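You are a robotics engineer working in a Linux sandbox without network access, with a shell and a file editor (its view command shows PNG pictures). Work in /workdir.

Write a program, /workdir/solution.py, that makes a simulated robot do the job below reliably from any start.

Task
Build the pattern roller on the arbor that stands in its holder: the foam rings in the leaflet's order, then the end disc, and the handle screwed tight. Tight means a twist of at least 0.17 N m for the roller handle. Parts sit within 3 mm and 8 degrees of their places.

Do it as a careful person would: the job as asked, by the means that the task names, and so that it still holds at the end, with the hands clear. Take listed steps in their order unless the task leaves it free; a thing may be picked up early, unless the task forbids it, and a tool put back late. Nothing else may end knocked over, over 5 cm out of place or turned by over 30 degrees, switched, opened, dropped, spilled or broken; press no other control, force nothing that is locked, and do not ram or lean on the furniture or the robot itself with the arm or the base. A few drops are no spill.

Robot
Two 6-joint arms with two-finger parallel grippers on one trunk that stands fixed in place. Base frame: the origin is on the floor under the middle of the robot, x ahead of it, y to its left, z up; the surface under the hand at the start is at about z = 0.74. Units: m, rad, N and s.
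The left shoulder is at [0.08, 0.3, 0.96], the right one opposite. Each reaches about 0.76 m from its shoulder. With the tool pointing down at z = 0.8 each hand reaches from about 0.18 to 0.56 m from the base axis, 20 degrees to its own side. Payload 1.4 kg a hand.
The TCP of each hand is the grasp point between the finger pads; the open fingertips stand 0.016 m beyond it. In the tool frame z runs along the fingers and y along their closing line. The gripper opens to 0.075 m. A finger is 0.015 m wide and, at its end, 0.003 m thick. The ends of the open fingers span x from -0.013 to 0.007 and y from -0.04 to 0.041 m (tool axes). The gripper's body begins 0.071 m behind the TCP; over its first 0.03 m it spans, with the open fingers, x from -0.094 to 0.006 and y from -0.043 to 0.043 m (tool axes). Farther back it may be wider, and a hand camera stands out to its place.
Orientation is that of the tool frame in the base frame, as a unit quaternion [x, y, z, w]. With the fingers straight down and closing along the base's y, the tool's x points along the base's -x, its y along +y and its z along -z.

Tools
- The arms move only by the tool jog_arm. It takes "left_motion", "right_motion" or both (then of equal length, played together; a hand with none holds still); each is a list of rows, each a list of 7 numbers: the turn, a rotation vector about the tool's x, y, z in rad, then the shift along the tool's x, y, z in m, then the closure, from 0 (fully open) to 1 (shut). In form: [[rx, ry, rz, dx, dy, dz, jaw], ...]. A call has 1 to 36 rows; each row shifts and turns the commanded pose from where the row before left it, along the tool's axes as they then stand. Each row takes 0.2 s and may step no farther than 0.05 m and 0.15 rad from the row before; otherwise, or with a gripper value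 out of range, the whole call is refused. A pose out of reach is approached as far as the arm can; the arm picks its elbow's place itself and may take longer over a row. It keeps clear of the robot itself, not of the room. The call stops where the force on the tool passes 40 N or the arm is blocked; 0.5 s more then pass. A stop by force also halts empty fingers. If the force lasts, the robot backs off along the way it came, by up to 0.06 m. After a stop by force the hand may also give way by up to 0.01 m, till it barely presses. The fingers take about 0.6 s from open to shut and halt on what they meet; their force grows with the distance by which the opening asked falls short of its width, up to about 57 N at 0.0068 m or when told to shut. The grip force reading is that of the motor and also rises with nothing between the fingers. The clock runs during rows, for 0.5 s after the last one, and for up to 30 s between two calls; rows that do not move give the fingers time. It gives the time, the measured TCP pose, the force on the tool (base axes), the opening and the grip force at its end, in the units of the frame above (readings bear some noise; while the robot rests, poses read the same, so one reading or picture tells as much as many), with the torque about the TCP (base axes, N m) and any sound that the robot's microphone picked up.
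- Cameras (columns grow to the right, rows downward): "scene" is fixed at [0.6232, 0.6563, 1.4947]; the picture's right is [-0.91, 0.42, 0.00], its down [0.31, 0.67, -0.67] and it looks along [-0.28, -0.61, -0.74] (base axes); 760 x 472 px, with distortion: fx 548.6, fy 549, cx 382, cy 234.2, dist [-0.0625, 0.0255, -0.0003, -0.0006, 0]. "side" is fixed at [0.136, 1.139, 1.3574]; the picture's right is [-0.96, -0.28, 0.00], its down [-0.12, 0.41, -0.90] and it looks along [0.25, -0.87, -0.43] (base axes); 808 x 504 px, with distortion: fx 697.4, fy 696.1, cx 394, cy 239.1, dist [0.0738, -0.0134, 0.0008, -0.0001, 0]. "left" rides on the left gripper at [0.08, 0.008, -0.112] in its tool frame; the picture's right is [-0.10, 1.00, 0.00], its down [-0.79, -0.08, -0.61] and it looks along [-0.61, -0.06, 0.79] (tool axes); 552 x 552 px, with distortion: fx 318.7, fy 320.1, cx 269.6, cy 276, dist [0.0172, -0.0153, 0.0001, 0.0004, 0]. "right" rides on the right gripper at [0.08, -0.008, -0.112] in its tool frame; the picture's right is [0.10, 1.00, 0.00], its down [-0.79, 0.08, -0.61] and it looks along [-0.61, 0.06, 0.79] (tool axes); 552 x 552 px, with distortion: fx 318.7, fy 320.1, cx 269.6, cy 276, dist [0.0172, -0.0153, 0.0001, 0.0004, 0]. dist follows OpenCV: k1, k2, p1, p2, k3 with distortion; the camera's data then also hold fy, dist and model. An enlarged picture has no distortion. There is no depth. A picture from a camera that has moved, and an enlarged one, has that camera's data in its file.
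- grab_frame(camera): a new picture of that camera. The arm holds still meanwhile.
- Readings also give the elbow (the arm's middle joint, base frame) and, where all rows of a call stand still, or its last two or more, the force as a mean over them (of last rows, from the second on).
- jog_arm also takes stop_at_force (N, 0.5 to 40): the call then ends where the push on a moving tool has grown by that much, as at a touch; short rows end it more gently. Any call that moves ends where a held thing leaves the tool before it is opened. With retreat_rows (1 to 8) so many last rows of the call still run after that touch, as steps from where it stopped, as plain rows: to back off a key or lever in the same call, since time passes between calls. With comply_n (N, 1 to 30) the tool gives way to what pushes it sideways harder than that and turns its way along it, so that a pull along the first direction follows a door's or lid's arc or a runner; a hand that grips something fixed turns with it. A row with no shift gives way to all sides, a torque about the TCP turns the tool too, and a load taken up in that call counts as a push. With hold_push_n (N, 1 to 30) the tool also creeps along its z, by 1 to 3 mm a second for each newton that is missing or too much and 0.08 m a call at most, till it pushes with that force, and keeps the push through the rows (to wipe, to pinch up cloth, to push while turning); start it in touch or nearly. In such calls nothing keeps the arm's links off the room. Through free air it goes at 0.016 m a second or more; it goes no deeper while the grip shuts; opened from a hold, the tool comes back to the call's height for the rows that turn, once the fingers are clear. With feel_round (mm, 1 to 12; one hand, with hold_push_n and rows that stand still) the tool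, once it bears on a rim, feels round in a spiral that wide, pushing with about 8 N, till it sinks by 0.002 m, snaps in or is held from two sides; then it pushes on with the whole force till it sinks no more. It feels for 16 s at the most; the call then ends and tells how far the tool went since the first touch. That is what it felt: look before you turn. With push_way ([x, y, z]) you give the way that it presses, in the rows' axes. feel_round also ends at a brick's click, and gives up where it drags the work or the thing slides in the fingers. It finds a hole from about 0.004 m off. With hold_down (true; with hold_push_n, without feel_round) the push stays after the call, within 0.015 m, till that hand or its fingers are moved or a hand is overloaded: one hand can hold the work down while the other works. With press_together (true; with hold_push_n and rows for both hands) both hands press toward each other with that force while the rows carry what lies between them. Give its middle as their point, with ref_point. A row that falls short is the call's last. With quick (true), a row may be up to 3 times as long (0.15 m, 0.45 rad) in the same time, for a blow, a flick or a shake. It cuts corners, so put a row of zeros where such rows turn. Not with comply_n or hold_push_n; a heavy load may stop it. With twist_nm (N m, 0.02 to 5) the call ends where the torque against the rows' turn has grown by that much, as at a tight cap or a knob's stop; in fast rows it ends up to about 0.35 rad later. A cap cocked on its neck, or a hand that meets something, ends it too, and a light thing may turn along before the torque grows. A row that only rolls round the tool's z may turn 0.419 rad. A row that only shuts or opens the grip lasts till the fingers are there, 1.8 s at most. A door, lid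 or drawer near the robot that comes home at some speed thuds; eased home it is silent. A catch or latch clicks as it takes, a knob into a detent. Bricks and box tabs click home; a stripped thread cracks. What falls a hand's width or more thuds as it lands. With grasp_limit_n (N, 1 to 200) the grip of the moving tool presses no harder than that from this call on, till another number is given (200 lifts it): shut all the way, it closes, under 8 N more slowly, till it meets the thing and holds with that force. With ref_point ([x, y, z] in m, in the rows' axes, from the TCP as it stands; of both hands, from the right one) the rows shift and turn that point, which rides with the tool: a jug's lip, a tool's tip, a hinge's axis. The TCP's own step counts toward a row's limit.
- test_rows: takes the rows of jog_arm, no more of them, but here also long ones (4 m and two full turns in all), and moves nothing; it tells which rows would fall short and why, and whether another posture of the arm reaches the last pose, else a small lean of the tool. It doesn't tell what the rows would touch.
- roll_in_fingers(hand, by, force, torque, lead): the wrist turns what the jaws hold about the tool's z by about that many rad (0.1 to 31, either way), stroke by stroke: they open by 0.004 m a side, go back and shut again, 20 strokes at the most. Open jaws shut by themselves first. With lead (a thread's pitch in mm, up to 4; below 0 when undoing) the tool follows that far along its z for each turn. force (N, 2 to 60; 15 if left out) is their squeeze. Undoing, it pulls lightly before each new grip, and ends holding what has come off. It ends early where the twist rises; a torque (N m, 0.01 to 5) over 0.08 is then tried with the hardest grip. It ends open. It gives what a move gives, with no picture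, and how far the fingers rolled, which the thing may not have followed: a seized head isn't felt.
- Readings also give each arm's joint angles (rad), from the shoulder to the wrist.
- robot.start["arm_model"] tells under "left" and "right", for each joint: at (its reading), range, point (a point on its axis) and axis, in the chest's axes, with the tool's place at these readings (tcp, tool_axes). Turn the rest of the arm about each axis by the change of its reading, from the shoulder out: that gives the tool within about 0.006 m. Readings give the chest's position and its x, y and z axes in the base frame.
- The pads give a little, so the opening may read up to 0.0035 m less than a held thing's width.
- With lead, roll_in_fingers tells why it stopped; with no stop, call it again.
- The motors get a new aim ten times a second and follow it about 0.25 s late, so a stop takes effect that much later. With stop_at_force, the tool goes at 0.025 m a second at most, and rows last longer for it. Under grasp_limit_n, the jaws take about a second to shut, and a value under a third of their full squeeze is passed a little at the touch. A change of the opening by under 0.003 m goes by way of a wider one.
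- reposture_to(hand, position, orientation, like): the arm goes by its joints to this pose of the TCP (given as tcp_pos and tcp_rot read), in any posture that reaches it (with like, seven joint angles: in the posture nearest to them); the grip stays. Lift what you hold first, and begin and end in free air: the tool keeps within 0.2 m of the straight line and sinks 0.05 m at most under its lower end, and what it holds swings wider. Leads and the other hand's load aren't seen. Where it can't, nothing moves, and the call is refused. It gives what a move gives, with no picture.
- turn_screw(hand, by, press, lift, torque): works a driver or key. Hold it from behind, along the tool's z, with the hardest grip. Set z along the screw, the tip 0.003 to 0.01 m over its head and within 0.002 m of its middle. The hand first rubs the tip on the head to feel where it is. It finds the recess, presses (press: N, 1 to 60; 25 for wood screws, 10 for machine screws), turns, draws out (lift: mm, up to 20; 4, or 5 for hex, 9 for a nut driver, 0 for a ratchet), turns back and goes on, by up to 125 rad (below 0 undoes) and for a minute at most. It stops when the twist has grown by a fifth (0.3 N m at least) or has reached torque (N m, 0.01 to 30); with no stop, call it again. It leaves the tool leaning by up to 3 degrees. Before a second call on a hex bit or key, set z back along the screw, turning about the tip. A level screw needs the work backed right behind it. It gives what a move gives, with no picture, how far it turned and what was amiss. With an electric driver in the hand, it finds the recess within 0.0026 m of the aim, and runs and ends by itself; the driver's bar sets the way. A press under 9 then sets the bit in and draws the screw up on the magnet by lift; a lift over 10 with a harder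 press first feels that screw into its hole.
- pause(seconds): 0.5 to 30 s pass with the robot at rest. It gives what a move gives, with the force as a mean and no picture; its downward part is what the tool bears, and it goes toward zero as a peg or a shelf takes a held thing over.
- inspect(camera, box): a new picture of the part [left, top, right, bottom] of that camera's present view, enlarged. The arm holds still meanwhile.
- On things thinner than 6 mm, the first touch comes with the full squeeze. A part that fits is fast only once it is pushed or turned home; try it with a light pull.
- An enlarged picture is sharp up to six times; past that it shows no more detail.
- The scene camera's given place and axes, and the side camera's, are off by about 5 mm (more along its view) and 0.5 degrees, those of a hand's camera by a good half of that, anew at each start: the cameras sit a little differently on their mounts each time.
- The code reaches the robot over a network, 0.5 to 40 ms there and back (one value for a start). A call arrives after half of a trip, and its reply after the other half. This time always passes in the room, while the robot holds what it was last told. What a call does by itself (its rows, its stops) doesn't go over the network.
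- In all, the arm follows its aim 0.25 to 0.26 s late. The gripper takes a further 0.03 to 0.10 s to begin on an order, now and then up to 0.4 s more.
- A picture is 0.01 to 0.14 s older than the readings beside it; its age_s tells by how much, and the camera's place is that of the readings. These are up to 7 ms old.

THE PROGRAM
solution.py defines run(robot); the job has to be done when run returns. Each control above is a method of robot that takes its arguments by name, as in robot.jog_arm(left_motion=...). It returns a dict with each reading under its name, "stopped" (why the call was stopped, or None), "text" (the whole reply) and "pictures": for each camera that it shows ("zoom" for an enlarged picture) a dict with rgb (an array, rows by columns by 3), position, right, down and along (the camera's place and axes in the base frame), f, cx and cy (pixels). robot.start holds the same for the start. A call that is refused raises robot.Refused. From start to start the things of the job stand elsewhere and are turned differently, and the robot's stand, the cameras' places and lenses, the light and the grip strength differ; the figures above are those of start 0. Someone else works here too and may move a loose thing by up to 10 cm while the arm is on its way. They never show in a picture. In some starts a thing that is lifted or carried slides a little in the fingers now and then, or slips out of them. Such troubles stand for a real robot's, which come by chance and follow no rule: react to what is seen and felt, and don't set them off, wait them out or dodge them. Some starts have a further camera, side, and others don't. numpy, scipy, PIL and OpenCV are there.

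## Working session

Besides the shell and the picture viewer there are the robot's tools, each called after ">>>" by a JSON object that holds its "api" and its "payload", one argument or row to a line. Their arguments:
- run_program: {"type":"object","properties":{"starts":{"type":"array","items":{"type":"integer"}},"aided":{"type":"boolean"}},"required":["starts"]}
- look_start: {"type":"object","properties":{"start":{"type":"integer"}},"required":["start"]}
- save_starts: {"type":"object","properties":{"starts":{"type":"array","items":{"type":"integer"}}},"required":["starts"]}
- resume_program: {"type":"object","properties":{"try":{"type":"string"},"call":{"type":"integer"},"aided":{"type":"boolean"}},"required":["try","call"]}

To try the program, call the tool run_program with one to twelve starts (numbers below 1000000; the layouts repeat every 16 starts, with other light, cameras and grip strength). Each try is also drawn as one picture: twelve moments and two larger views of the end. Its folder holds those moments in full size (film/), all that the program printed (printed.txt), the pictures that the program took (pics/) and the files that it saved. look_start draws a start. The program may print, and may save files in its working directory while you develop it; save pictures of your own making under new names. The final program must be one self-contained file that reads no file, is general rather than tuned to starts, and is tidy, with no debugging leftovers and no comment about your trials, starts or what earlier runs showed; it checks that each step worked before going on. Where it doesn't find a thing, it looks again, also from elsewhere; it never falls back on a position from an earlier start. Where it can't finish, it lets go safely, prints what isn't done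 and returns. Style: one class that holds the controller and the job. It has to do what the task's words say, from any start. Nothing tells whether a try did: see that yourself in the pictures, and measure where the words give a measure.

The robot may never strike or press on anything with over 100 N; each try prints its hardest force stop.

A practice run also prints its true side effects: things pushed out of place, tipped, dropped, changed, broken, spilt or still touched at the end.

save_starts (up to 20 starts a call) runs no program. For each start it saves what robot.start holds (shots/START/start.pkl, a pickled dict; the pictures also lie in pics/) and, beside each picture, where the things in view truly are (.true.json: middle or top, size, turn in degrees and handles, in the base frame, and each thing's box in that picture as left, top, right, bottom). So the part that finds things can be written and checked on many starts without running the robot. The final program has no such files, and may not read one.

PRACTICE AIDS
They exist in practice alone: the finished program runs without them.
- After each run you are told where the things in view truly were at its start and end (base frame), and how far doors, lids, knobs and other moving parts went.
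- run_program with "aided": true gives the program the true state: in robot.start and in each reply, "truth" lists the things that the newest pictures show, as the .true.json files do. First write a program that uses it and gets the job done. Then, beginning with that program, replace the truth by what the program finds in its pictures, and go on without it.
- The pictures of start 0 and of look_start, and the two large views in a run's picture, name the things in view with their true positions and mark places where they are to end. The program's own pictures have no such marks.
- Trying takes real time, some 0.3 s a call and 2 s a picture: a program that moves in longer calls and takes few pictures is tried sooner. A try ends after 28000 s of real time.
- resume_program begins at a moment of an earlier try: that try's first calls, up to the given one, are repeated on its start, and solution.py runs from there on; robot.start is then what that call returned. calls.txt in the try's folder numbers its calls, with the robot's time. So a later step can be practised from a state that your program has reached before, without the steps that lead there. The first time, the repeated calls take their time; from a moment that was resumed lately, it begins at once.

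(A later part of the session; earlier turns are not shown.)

```bash
cd /workdir && cat src/d_move.py src/e_survey.py
```

```text
    # ----- moving -----

    def read(self, reply):
        """Takes in the readings of a reply. The joint angles are sharpened by the tool's place."""
        self.reply = reply
        for hand, arm in self.arms.items():
            q = np.array(reply[hand + "_joint angles"])[JOINTS]
            tool, slope = self.forward(hand, q)
            told = frame(reply[hand + "_tcp_pos"], Rotation.from_quat(reply[hand + "_tcp_rot"]).as_matrix())
            weighted = slope.T * [0.1, 0.1, 0.1, 8, 8, 8]
            q = q + solve(weighted @ slope + np.eye(6), weighted @ difference(told, tool))
            moved = np.maximum(abs(q - arm.q) - 0.001, 0)
            kept, slot = np.exp(-moved / SLACK_TRAVEL - norm(moved)), self.slots[hand + " slack"]
            self.x[slot] *= kept
            self.cov[slot] *= kept[:, None]
            self.cov[:, slot] *= kept
            self.loosen(hand + " slack", SLACK * np.sqrt(1 - kept ** 2))
            arm.q, arm.width = q, reply[hand + "_gripper_width"]
            self.things[hand + " fingers"].shape = finger_shape(round(arm.width, 3))

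    def rows(self, hand, aims):
        """The rows that take the commanded pose through the poses of these joint angles."""
        arm = self.arms[hand]
        poses = self.forward(hand, np.vstack([arm.aim, aims]))[0]
        return {hand + "_motion": np.c_[difference(inv(poses[:-1]) @ poses[1:], np.eye(4)), np.full(len(aims), arm.jaw)].tolist()}

    def send(self, hand, aims, jaw=None, **options):
        arm = self.arms[hand]
        arm.jaw = arm.jaw if jaw is None else jaw
        aims = self.subdivide(hand, [arm.aim, *aims], 0.047, 0.14)
        for first in range(0, len(aims), 36):
            self.read(self.robot.jog_arm(**self.rows(hand, aims[first:first + 36]), **options))
            arm.aim = aims[first:first + 36][-1]
            reason = self.reply["stopped"] or ("out of reach" if "out of reach" in self.reply["text"] else None)
            if reason:
                arm.aim = arm.q
                self.anchor(hand)
                raise RuntimeError(f"the {hand} arm fell short: {reason}")

    def anchor(self, hand):
        """Rows are relative, so one that falls short shifts all later ones. This sets the commanded pose anew."""
        aim = self.arms[hand].aim
        pose = self.forward(hand, aim)[0]
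        with contextlib.suppress(self.robot.Refused):
            self.read(self.robot.reposture_to(hand=hand, position=pose[:3, 3].tolist(), like=np.insert(aim, 2, 0).tolist(),
                                              orientation=Rotation.from_matrix(pose[:3, :3]).as_quat().tolist()))

    def burden(self, hand, q):
        """The factor on each joint's friction: the shoulder's grows with the reach."""
        return np.where(np.arange(6) == 1, 0.25 + 1.75 * abs(self.forward(hand, q)[1][5, 1]), 1)

    def lead(self, hand, path):
        """Aims for a path: each joint is led by as much as its friction holds it back. The last aim slackens."""
        arm = self.arms[hand]
        way, last, aims = np.zeros(6), arm.q, []
        for q in path:
            moving, drag = abs(q - last) > 0.001, arm.drag * self.burden(hand, q)
            way, last = np.where(moving, np.sign(q - last), way), np.where(moving, q, last)
            aims.append(last + drag.mean(0) + way * (drag[0] - drag[1]) / 2)
        return np.clip(aims + [last + drag.mean(0)], *arm.limits.T)

    def subdivide(self, hand, corners, shift, angle):
        """The path through these joint angles in steps no longer than given, without its first point."""
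        path = []
        for start, end in zip(corners[:-1], corners[1:]):
            poses = self.forward(hand, np.linspace(start, end, 9))[0]
            steps = difference(poses[1:], poses[:-1])
            count = 8 * max(norm(steps[:, 3:], axis=1).max() / shift, norm(steps[:, :3], axis=1).max() / angle)
            path += list(np.linspace(start, end, int(max(count, abs(end - start).max() / angle / 1.5)) + 2)[1:])

    def travel(self, hand, corners, jaw=None, step=0.035, free=True):
        """Moves along joint angles, eases to rest and slackens. In free air it notes how far each joint trails."""
        arm = self.arms[hand]
        path = self.subdivide(hand, [arm.q, *corners], step, 0.11)
        before = np.vstack([arm.q, path])[-2]
        ease = [0.45, 0.72, 0.88, 0.96, 1, 1, 1] if abs(path[-1] - before).max() > 0.03 else [0.6, 1, 1, 1]
        path = np.vstack([path[:-1], before + np.outer(ease, path[-1] - before)])
        aims = self.lead(hand, path)
        self.send(hand, aims, jaw)
        driven = free & (np.sign(DRAG) * (path[-1] - before) > 0.0015)
        stuck = abs(arm.q - before) < 0.001
        trail = DRAG * np.clip((aims[-2] - arm.q) / self.burden(hand, arm.q) / DRAG, 0.1, 2.5)
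        arm.drag += driven * np.where(stuck, 0.6, 0.3) * np.clip(trail - arm.drag, -0.008, 0.008)

    def misfit(self, hand, pose, play):
        """How far the held part, or else the tool, is from where the tool's pose would put it, in units of the play.

        play: the turn, the level shift and the rise that may remain. Also gives the change per joint angle.
        """
        arm = self.arms[hand]
        part, tool = self.pose(arm.held or hand), self.tool(hand)
        slope = self.forward(hand, arm.q)[1]
        slope[3:] += np.cross(slope[:3].T, part[:3, 3] - tool[:3, 3]).T
        scale = np.repeat(play, (3, 2, 1))
        return difference(pose @ inv(tool) @ part, part) / scale, slope / scale[:, None]

    def inch(self, hand, pose, play):
        """One small move toward a pose. Each joint that moves stops a little off, so few are moved."""
        error, slope = self.misfit(hand, pose, play)
        choices = np.array(list(itertools.product((0, 1), repeat=6)))[1:]
        slopes = slope * choices[:, None]
        back = np.swapaxes(slopes, 1, 2)
        steps = solve(back @ slopes + 50 * np.eye(6), back @ error[:, None])[..., 0]
        left = 3 * norm(error - steps @ slope.T, axis=1) ** 2 + choices @ (SCATTER * norm(slope, axis=0)) ** 2
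        self.travel(hand, [self.arms[hand].q + steps[left.argmin()]], step=0.006)

    def straight(self, hand, pose, step=0.02, free=True):
        """Moves the tool to a pose on a straight line."""
        start = self.tool(hand)
        change = difference(pose, start)
        shares = np.linspace(0, 1, int(max(norm(change[3:]) / 0.015, norm(change[:3]) / 0.1)) + 2)[1:]
        q, reached = self.joints_for(hand, nudge(start, np.outer(shares, change)), self.arms[hand].q)
        if not reached[-1]:
            raise RuntimeError(f"a pose is out of the {hand} arm's reach")
        self.travel(hand, q, step=step, free=free)

    def settle(self, hand, pose, play):
        """Brings the tool to a nearby pose and works off what friction leaves over."""
        def distance():
            return norm(difference(pose, self.tool(hand)) * [0.1, 0.1, 0.1, 1, 1, 1])

        if distance() > 0.008:
            self.straight(hand, pose)
        for count in range(8):
            if norm(self.misfit(hand, pose, play)[0]) < 1:
                break
            if count > 1 and distance() > 0.011:
                raise RuntimeError(f"something is in the {hand} hand's way")
            self.inch(hand, pose, play)

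    def rise(self, hand, height):
        """Lifts the tool, as far as the arm can."""
        poses = lifted(self.tool(hand), np.linspace(0, height, int(height / 0.02) + 2)[1:, None])
        self.travel(hand, self.joints_for(hand, poses, self.arms[hand].q)[0], step=0.025)

    def dipped(self, hand, q, depth):
        """The joint angles after sinking by the shoulder alone, which is straight down at the arbor's top."""
        return q - np.eye(6)[1] * depth / self.forward(hand, q)[1][5, 1]

    def grip(self, hand, width, rows=3, **options):
        self.send(hand, np.tile(self.arms[hand].aim, (rows, 1)), closure(width), **options)

    # ----- planning -----

    def joints_for(self, hand, poses, seed=None):
        """The joint readings that put the tool truly at the poses, and whether they do."""
        arm = self.arms[hand]
        low, high = np.maximum(arm.limits[:, 0] + 0.04, STRETCH), arm.limits[:, 1] - 0.04
        q = np.broadcast_to([0, 0.6, 1.4, 0.7, 1.57, 0] if seed is None else seed, poses.shape[:-2] + (6,)).copy()
        if seed is None:
            wrist = poses[..., :3, 3] - 0.18 * poses[..., :3, 2] - arm.points[0]
            q[..., 0] = np.arctan2(wrist[..., 1], wrist[..., 0]) * arm.axes[0, 2]
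        scale = np.array([0.2, 0.2, 0.2, 1, 1, 1])
        for _ in range(22):
            error = difference(poses, self.tool(hand, q)) * scale
            if abs(error).max() < 2e-5:
                break
            slope = self.forward(hand, q)[1] * scale[:, None]
            back = np.swapaxes(slope, -1, -2)
            step = solve(back @ slope + 2e-5 * np.eye(6), back @ error[..., None])[..., 0]
            q = np.clip(q + step / np.maximum(1, abs(step).max(-1, keepdims=True) / 0.4), low, high)
        return q, abs(error).max(-1) < 2e-4

    def strain(self, hand, q):
        """Grows as a joint nears its end or the arm its full stretch."""
        low, high = self.arms[hand].limits.T
        room = np.minimum(q - np.maximum(low, STRETCH), high - q)
        return (np.maximum(1 - room / [0.2, 0.2, 0.45, 0.2, 0.3, 0.2], 0) ** 2).sum(-1)

    def posts(self, skip):
        """The known things as upright cylinders: x, y, radius and the height of the top."""
        posts = [MAST]
        for name in self.known():
            thing, pose = self.things[name], self.pose(name)
            if name not in (*skip, "leaflet") and thing.parent not in HANDS:
                for radius, top in POSTS.get(thing.kind, POSTS["ring"]):
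                    lean = radius * norm(pose[:2, 2])
                    posts += [[*point[:2], radius, point[2] + lean]
                              for point in carry(pose, np.outer([1] if lean < 0.002 else [0, 0.5, 1], top * UP))]
        return np.array(posts)

    def room_at(self, points):
        cells = np.clip(((points - GRID[0, 0])[..., :2] / CELL).astype(int), 0, np.array(self.room.shape) - 1)
        return self.room[cells[..., 0], cells[..., 1]]

    def clearance(self, hand, q, width=None, skip=()):
        """For sets of joint readings: the least gap to what is known, and to table not seen bare."""
        arm, other = self.arms[hand], HANDS[hand == "left"]
        fingers = FINGER_BALLS + [0, (arm.width if width is None else width) / 2, 0, 0]
        carried = np.r_[fingers, fingers * [1, -1, 1, 1]]
        if arm.held:
            radius, top = POSTS.get(self.things[arm.held].kind, POSTS["ring"])[0]
            rim = carry(self.relative(arm.held, hand), lathe(12, (radius - 0.004, 0.004), (radius - 0.004, top - 0.004)))
            carried = np.r_[carried, np.c_[rim, np.full(len(rim), 0.004)]]
        tool, upper = self.tool(hand, q), np.count_nonzero(arm.body[:, 0] < 2)
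        balls = np.concatenate([self.body(hand, q), carry(tool, carried[:, :3])], -2)
        radii = np.r_[arm.body[:, 4], carried[:, 3]]
        x, y, z = np.moveaxis(balls, -1, 0)
        reckoned = carry(self.forward(hand, q)[0] @ inv(tool), balls)
        gap = distance_to(PLATFORM, [balls, reckoned]).min(0)
        if self.order:
            gap = np.minimum(gap, distance_to(LEAFLET, carry(inv(self.pose("leaflet")), balls)) + 0.005)
        in_hand = np.r_[arm.body[:, 0] == 5, np.ones(len(carried), bool)]
        for i in range(upper):
            gap = np.minimum(gap, norm(balls - balls[..., i, None, :], axis=-1) - radii[i] - 0.01 + ~in_hand)
        gap = np.minimum(gap, z - TABLE + 0.1 * ("table" in skip) * (np.arange(len(radii)) >= len(arm.body)))
        for post_x, post_y, radius, top in self.posts(skip):
            beside, above = np.hypot(x - post_x, y - post_y) - radius, z - top
            gap = np.minimum(gap, np.hypot(np.maximum(beside, 0), np.maximum(above, 0)) + np.minimum(np.maximum(beside, above), 0))
        if other not in skip:
            for middle, radius in zip(self.body(other, self.arms[other].q)[::3], self.arms[other].body[::3, 4]):
                gap = np.minimum(gap, norm(balls - middle, axis=-1) - radius - 0.03)
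            gap = np.minimum(gap, norm(balls - self.tool(other)[:3, 3], axis=-1) - 0.06)
        unknown = np.hypot(self.room_at(balls), np.maximum(z - TABLE - CLUTTER_HEIGHT, 0))
        return (gap - radii)[..., upper:].min(-1), (unknown - radii)[..., upper:].min(-1)

    def route(self, hand, goal, width=None):
        """Joint angles to pass on a clear way to the goal."""
        arm = self.arms[hand]
        ends = np.array([arm.q, goal])
        at_ends = np.array(self.clearance(hand, ends, width))

        def shortfall(corners):
            path = self.subdivide(hand, [arm.q, *corners], 0.012, 0.08)
            from_ends = norm(path[:, None] - ends, axis=-1)
            wanted = np.minimum((at_ends[:, None] - 0.003 + 0.04 * from_ends).min(-1), [[0.035], [0.02]])
            return np.maximum(wanted - self.clearance(hand, path, width), 0).max(1) @ [1, 0.15]

        def raised(q, by):
            return np.clip(q + by * np.array([0, -0.6, 0.3, 0.1, 0, 0]), arm.limits[:, 0] + 0.05, arm.limits[:, 1] - 0.05)

        ways = [[goal]] + [[raised(q, by) for q, by in zip(ends, lifts) if by] + [goal]
                           for lifts in sorted(itertools.product((0, 0.3, 0.7, 1.2, 1.8), repeat=2), key=sum)[1:]]
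        ways += [[raised(q + self.random.normal(size=6) * [0.3, 0.1, 0.05, 0.3, 0.3, 0.3], self.random.uniform(0.5, 1.6))
                  for q in ends] + [goal] for _ in range(40)]
        misses = []
        for way in ways:
            misses.append(shortfall(way))
            if misses[-1] == 0:
                break
        if min(misses) > 0.012:
            raise RuntimeError(f"the {hand} arm has no clear way")
        return ways[int(np.argmin(misses))]

    def go(self, hand, goal, width=None):
        self.travel(hand, self.route(hand, goal, width), None if width is None else closure(width))
        if (abs(self.arms[hand].q - goal) > ASTRAY).any():
            self.anchor(hand)

    def bearing(self, hand, point):
        """The direction from the arm's foot to a point."""
        away = point - self.arms[hand].points[0]
        return np.arctan2(away[..., 1], away[..., 0])

    def park(self, hand):
        """Folds the arm high and to its own side, where it hides least from the scene camera."""
        arm = self.arms[hand]
        if arm.rest is None:
            outward = np.sign(arm.points[0, 1]) * arm.axes[0, 2]
            choices = [np.array([outward * swing, lean, 1.75 - lean, 1.0, 1.57, 0])
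                       for swing in (0.7, 0.3, 1.1, 1.5) for lean in (-0.2, -0.4)]
            middle = self.pose("holder")[:3, 3] if "holder" in self.known() else np.array([0.45, 0, TABLE])
            area = GRID[::8, ::8].reshape(-1, 3)
            back = inv(self.eye("scene"))
            area = carry(back, area[(norm(area - middle, axis=1) < 0.33) & (area[:, 0] > 0.2)])
            arm.rest = min(choices, key=lambda q: self.hidden(
                area, [], np.c_[carry(back, self.body(hand, q)), arm.body[:, 4] + 0.03]).sum())
        if abs(arm.rest - arm.q).max() > 0.1:
            self.go(hand, arm.rest)

    def vantage(self, hand, target, distance, swing=0.0, slant=0.95):
        """Takes the hand's camera to where it sees the target, from about this far, this side and this high."""
        arm = self.arms[hand]
        wishes = np.array(list(itertools.product((0.8, 1, 1.25, 1.6), (-0.6, -0.3, 0, 0.3, 0.6), (-0.4, -0.2, 0, 0.2, 0.4))))
        heading, slants = self.bearing(hand, target) + swing + wishes[:, 1], slant + wishes[:, 2]
        sight = np.c_[np.cos(heading) * np.cos(slants), np.sin(heading) * np.cos(slants), -np.sin(slants)]
        rotations = attitude(heading, 1.28 - slants)
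        q, reached = self.joints_for(hand, frame(target - distance * wishes[:, :1] * sight - rotations @ arm.mount[:3, 3], rotations))
        usable = reached & (np.minimum(*self.clearance(hand, q)) > 0.04)
        if "holder" not in self.known():
            usable &= self.tool(hand, q)[:, 2, 3] > TABLE + STUD_TOP + 0.07
        cost = ((wishes - [1, 0, 0]) ** 2).sum(1) + 0.3 * self.strain(hand, q)
        if usable.any():
            self.go(hand, q[np.where(usable, cost, np.inf).argmin()])
        return usable.any()

    # ----- finding the parts -----

    def loose(self):
        return [name for name in self.parts if self.things[name].parent is None]

    def missing(self):
        return [name for name in ["holder"] + self.parts if self.things[name].pose is None]

    def chart(self, view):
        """Notes where the view shows bare table, and how far each cell is from any that may be cluttered."""
        plan = self.from_above(view, cv2.GaussianBlur(view.rgb.astype(np.float32), (0, 0), 1.5) + 4, 0)
        red, green, blue = cv2.split(np.log(np.maximum(plan, 1)))
        tones = np.dstack([red - blue, red - green, green])
        near = (norm(GRID - self.pose("holder")[:3, 3], axis=-1) < 0.2) & (green > 1.5)
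        if near.sum() > 2000:
            steep = np.hypot(*np.gradient(green)) > 0.07
            bare = (abs(tones - np.median(tones[near], 0)) < [0.1, 0.05, 0.75]).all(-1) & ~steep
            self.bare |= cv2.morphologyEx(bare.astype(np.uint8), cv2.MORPH_OPEN, np.ones((3, 3)))
        for x, y, radius, _ in self.posts(()):
            self.bare |= np.hypot(GRID[..., 0] - x, GRID[..., 1] - y) < radius + 0.02
        self.room = CELL * cv2.distanceTransform(cv2.morphologyEx(self.bare, cv2.MORPH_CLOSE, np.ones((7, 7))), cv2.DIST_L2, 5)

    def scan(self, view):
        """Checks the known things in a view and looks in it for those that are lost."""
        if "holder" in self.missing():
            if not self.search(view, "holder"):
                return
            self.assume("arbor", "holder", np.eye(4), ARBOR_PLAY)
        if view.camera in HANDS and not self.arms[view.camera].held:
            self.observe(view, view.camera + " fingers")
        seen = {name: self.observe(view, name) for name in ["holder"] + self.loose() if name in self.known()}
        if any(seen.values()):
            for name in self.loose():
                if seen.get(name) is False and not self.observe(view, name):
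                    self.assume(name, None, None)
            for name in self.missing():
                self.search(view, name)
            self.chart(view)

    def overview(self, camera="scene"):
        """Scans the parts with a fixed camera."""
        if "holder" in self.missing():
            for side in (0.1, -0.3, 0.4, -0.55):
                if "holder" in self.missing():
                    self.scan(self.look(camera, [0.5, side, TABLE], 0.2))
        elif self.missing():
            for corner in carry(self.pose("holder"), lathe(4, (0.15, 0))):
                if self.missing():
                    self.scan(self.look(camera, [corner, self.pose("holder")[:3, 3] * 0.5 + corner * 0.5], 0.15))
        else:
            self.scan(self.look(camera, [self.pose(name)[:3, 3] for name in ["holder"] + self.loose()], 0.06))

    def hunt(self, wanted):
        """Looks from one place after another until the wanted things are found."""
        def done():
            return not set(wanted) & set(self.missing())

        for camera in self.fixed_cameras:
            if not done():
                for hand in HANDS:
                    self.park(hand)
                self.overview(camera)
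        for spot in np.r_[[[0, 0, 0]], lathe(6, (0.18, 0)), lathe(8, (0.33, 0))]:
            if done():
                break
            spot = spot + (self.pose("holder")[:3, 3] if "holder" in self.known() else [0.5, 0, TABLE])
            hand = HANDS[int(spot[1] < 0)]
            self.park(HANDS[hand == "left"])
            if self.vantage(hand, spot, 0.3):
                self.scan(self.look(hand))
        return done()

    def study_leaflet(self):
        """Reads the leaflet with a fixed camera or else with a hand's, and tells whether that worked."""
        if any(self.read_leaflet(self.look(camera)) for camera in self.fixed_cameras):
            return True
        holder = self.pose("holder")[:3, 3]
        for aside, hand in itertools.product((0, -0.5, 0.5), HANDS):
            self.park(HANDS[hand == "left"])
            target = holder + 0.3 * (turn(aside * UP) @ unit(holder * [1, 1, 0]) + UP)
            if self.vantage(hand, target, 0.45, slant=0.35) and self.read_leaflet(self.look(hand)):
                return True
        return False

    def survey(self):
        """Finds all parts, learns the errors of both arms from their cameras' views, and reads the leaflet."""
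        for camera in self.fixed_cameras + list(HANDS):
            fresh = self.reply is self.robot.start
            self.scan(self.develop(camera, self.reply["pictures"][camera]) if fresh else self.look(camera))
        if not self.hunt(["holder"]):
            raise RuntimeError("the arbor in its holder was not found")
        for hand in HANDS:
            self.park(HANDS[hand == "left"])
            for distance, swing, slant in ((0.42, 0.0, 0.9), (0.33, -0.6, 0.8), (0.33, 0.6, 0.65)):
                if self.vantage(hand, self.pose("holder")[:3, 3] + 0.06 * UP, distance, swing, slant):
                    view = self.look(hand)
                    self.scan(view)
                    self.observe(view, "arbor")
        for hand in HANDS:
            self.park(hand)
        if not self.study_leaflet():
            raise RuntimeError("the leaflet could not be read")
        for name in self.parts:
            if name in self.known() and self.relative(name, "leaflet")[2, 3] < 0:
                self.assume(name, None, None)
        self.hunt(self.parts)
```

```bash
cd /workdir && cat src/f_job.py
```

```text
    # ----- picking up -----

    def grasp_poses(self, name, headings, tilts, short=0.0):
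        """Tool poses that hold a part between the fingertips, by this much short of its axis."""
        rotations, point = attitude(headings, tilts), carry(self.pose(name), GRIP_HEIGHT.get(name, 0.011) * UP)[0]
        return frame(point - rotations @ PAD - short * unit(rotations[..., 2] * [1, 1, 0]), rotations)

    def costs(self, hand, poses, width, skip):
        """Joint readings for the poses, and how awkward each is once the other arm is out of the way."""
        q, reached = self.joints_for(hand, poses)
        cost = np.full(len(q), np.inf)
        if reached.any():
            gap, unknown = self.clearance(hand, q[reached], width, (*skip, *HANDS))
            cost[reached] = (np.interp(gap, [-0.004, 0.003, 0.012, 0.025], [25, 3, 0.8, 0], left=np.inf)
                             + 3 * np.clip(1 - unknown / 0.015, 0, 2) + 2 * self.strain(hand, q[reached]))
        return q, cost

    def main_hand(self):
        return min(HANDS, key=lambda hand: norm(self.pose("holder")[:3, 3] - self.arms[hand].points[0]))

    def plan_pick(self, name, short=0.0):
        """The best hand, heading and tilt to take a part with: straight onto the arbor, or to a better place first.

        A part that lies on its side is taken along its axis; the hand's tilt changes by a right angle as it is set upright.
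        """
        swings, tilts = sweep(range(-100, 101, 5))
        part, arbor, plans = self.pose(name), self.pose("arbor"), []
        lying, axis = part[2, 2] < 0.7, np.arctan2(part[1, 2], part[0, 2])
        for hand in sorted(HANDS, key=lambda hand: hand != self.main_hand()):
            headings = self.bearing(hand, part[:3, 3]) + swings
            if lying:
                headings = headings - wrap(headings - axis, np.pi)
            elif name == "handle":
                headings = headings - wrap(headings - yaw_of(part) - np.pi / 2, np.pi / 3)
            grasps = self.grasp_poses(name, headings, tilts, short)
            held_tilts = tilts + lying * np.pi / 2 * np.cos(headings - axis)
            taking = np.maximum(*(self.costs(hand, lifted(grasps, lift), OPENING.get(name, 0.068), (name, "table"))[1]
                                  for lift in (0, HOVER))) + 0.15 * swings ** 2 + 2 * (tilts - 0.45) ** 2 + 200 * short
            ends, end_tilts = self.bearing(hand, arbor[:3, 3]) + swings, tilts + lying * np.pi / 2
            over = frame(arbor[:3, 3] + (STUD_TOP + 0.025 + GRIP_HEIGHT.get(name, 0.011)) * UP, attitude(ends, end_tilts))
            giving = self.costs(hand, over @ frame(-PAD), 0.05, self.stack + ["arbor"])[1].reshape(-1, len(TILTS))
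            room = 6 if name == "handle" else 2
            giving = worst(giving, room, room).ravel() + 0.3 * swings ** 2 + 10 * np.maximum(tilts - 0.5, 0) ** 2
            if not plans:
                detour = np.nan_to_num(giving.min(), posinf=0) + DETOUR * (1 + self.things[name].moves)
            fitting = abs(held_tilts[:, None] - end_tilts) < 0.01
            if name in self.rings:
                fitting &= abs(wrap(ends - yaw_of(arbor) - headings[:, None] + yaw_of(part), np.pi / 2)) < 0.045
            fitting &= not (plans if name == "handle" else lying)
            setting = np.where(abs(held_tilts) > 1, np.inf, detour + 10 * lying * held_tilts ** 2)
            for direct, total in ((True, taking + np.where(fitting, giving, np.inf).min(1)), (False, taking + setting)):
                i = total.argmin()
                plans.append(Record(cost=total[i], name=name, hand=hand, grasp=(headings[i], tilts[i], short), direct=direct))
        if not short and min(plan.cost for plan in plans) > 8:
            plans.append(self.plan_pick(name, POSTS.get(name, POSTS["ring"])[0][0] / 2))
        return min(plans, key=lambda plan: plan.cost)

    def close_up(self, camera, name):
        return self.look(camera, carry(self.pose(name), self.things[name].shape.core), 0.02)

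    def watch(self, camera, name):
        """Updates a part's pose from a close view, and tells whether it was seen."""
        return self.observe(self.close_up(camera, name), name)

    def holds(self, hand):
        """Whether the fingers stand as far apart as the part in them is wide."""
        arm = self.arms[hand]
        return arm.width > 1.5 * POSTS.get(arm.held, POSTS["ring"])[0][0]

    def check_hold(self, hand, view):
        """Finds the held part in the view, also where it has slid in the fingers."""
        name = self.arms[hand].held
        self.loosen(name, CREEP)
        if not (self.holds(hand) and self.observe(view, name, (5 * CREEP, 12 * CREEP, 24 * CREEP))):
            raise RuntimeError(f"the {name} is not seen in the {hand} hand")

    def pick(self, plan):
        """Takes a part from the table. False if it is not where it was, or something has come in the way."""
        name, hand, arm = plan.name, plan.hand, self.arms[plan.hand]

        def grasp(lift):
            return lifted(self.grasp_poses(name, *plan.grasp), lift)

        self.park(HANDS[hand == "left"])
        planned = self.pose(name)
        self.go(hand, self.joints_for(hand, grasp(HOVER))[0], OPENING.get(name, 0.068))
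        self.scan(self.look(hand))
        if name in self.missing() or (abs(difference(self.pose(name), planned)) > [0.5, 0.5, 0.15, 0.02, 0.02, 0.02]).any():
            return False
        if self.costs(hand, grasp(0)[None], None, (name, "table"))[1][0] > plan.cost + 5:
            return False
        self.straight(hand, grasp(0.02))
        if self.watch(hand, name) is False:
            self.assume(name, None, None)
            self.rise(hand, HOVER)
            return False
        self.things[name].touched = True
        self.settle(hand, grasp(0), (0.05, 0.0022, 0.0016))
        self.grip(hand, 0, 2, grasp_limit_n=GENTLE if name in self.rings else FIRM)
        self.loosen(name, [0.02, 0.02, 0.06, 0.002, 0.002, 0.001])
        self.hand_over(name, hand)
        self.things[name].pose[1, 3] = 0
        arm.held = name
        self.rise(hand, HOVER)
        self.check_hold(hand, self.close_up(hand, name))
        self.withdraw(hand)
        return True

    def let_go(self, hand, parent):
        arm = self.arms[hand]
        self.hand_over(arm.held, parent)
        self.grip(hand, OPENING.get(arm.held, 0.068))
        arm.held = None

    def set_down(self, hand):
        """Puts the held part on a free spot that the arm nearest to the arbor reaches well."""
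        arm, name = self.arms[hand], self.arms[hand].held
        heights = carry(inv(self.pose(name)), self.body(hand, arm.q))[:, 2] - arm.body[:, 4]
        drop = max(0, 0.008 - heights[arm.body[:, 0] == 5].min())
        spots, room = GRID[::6, ::6].reshape(-1, 3), self.room[::6, ::6].ravel()
        for x, y, radius, top in self.posts(()):
            room = np.minimum(room, np.hypot(spots[:, 0] - x, spots[:, 1] - y) - radius - 0.3 * max(top - TABLE - 0.02, 0))
        cost = 8 * np.maximum(1 - room / 0.09, 0) ** 2 + 100 * (room < 0.04)
        cost += 100 * (norm(spots - self.pose("holder")[:3, 3], axis=1) > 0.26)
        for user in (hand, self.main_hand()):
            cost += 30 * (norm((spots - self.arms[user].points[0])[:, :2], axis=1) - 0.4) ** 2
        best = np.repeat(np.argsort(cost)[:25], 24)
        poses = upright(spots[best] + drop * UP, np.arange(len(best)) * np.pi / 12) @ self.relative(hand, name)
        q, above = self.costs(hand, shifted(poses, HOVER * UP), None, ("table",))
        cost = cost[best] + above + self.costs(hand, poses, OPENING.get(name, 0.068), ("table",))[1] + 0.3 * q[:, 5] ** 2
        if cost.min() > 100:
            raise RuntimeError(f"there is no room to set the {name} down")
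        self.go(hand, q[cost.argmin()])
        self.scan(self.look(hand))
        self.straight(hand, shifted(poses[cost.argmin()], 0.012 * UP), 0.012)
        self.straight(hand, shifted(self.tool(hand), (TABLE + drop - 0.002 - self.pose(name)[2, 3]) * UP), 0.004, False)
        self.let_go(hand, None)
        pose = self.pose(name)
        self.assume(name, None, upright([*pose[:2, 3], TABLE], yaw_of(pose)), [0.001, 0.001, 0.08, 0.004, 0.004, 0.0003])
        self.things[name].moves += 1
        self.rise(hand, HOVER + 0.02)
        if not self.watch(hand, name):
            self.assume(name, None, None)

    def find_bore(self):
        """Looks at one end of the lying handle to learn which end has the bore. False if it is not seen lying."""
        pose = self.pose("handle")
        swings = {hand: wrap(np.arctan2(pose[1, 2], pose[0, 2]) - self.bearing(hand, pose[:3, 3]), np.pi) for hand in HANDS}
        hand = min(HANDS, key=lambda hand: abs(swings[hand]) + 3 * norm(pose[:3, 3] - self.arms[hand].points[0]))
        self.park(HANDS[hand == "left"])
        self.vantage(hand, pose[:3, 3], 0.22, swings[hand], 0.75)
        self.scan(self.look(hand))
        if "handle" in self.missing() or self.pose("handle")[2, 2] > 0.7:
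            return False
        view = self.close_up(hand, "handle")
        if not self.observe(view, "handle"):
            return False
        pose = inv(self.eye(hand)) @ self.pose("handle")
        top = pose[:3, 2] @ pose[:3, 3] < 0
        pixels = self.project(view, carry(pose, lathe(12, (0.002, top * HANDLE_HEIGHT), (0.0075, top * HANDLE_HEIGHT))))
        middle, rim = cv2.remap(view.rgb, pixels.reshape(2, 12, 2).astype(np.float32), None, cv2.INTER_LINEAR).mean((1, 2))
        if top == (middle < 0.75 * rim):
            self.assume("handle", None, self.pose("handle") @ frame(HANDLE_HEIGHT * UP, turn([np.pi, 0, 0])),
                        [0.01, 0.01, 0.03, 0.003, 0.003, 0.001])
        return True

    def fetch(self, kind):
        """Gets a part of this kind into a hand so that it can go onto the arbor, and tells which hand."""
        for _ in range(8):
            names = [name for name in self.loose() if self.things[name].kind == kind]
            lost = [name for name in names if name in self.missing()]
            if (lost == names or any(self.things[name].touched for name in lost)) and not self.hunt(lost[:1]):
                raise RuntimeError(f"the {lost[0]} was not found")
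            if kind == "handle" and self.pose(kind)[2, 2] < 0.7 and not self.find_bore():
                continue
            plan = min((self.plan_pick(name) for name in names if name in self.known()), key=lambda plan: plan.cost)
            if np.isinf(plan.cost):
                self.assume(plan.name, None, None)
                raise RuntimeError(f"the {plan.name} is out of reach")
            if self.pick(plan):
                if plan.direct:
                    return plan.hand
                self.set_down(plan.hand)
        raise RuntimeError(f"no {kind} part could be taken")
```

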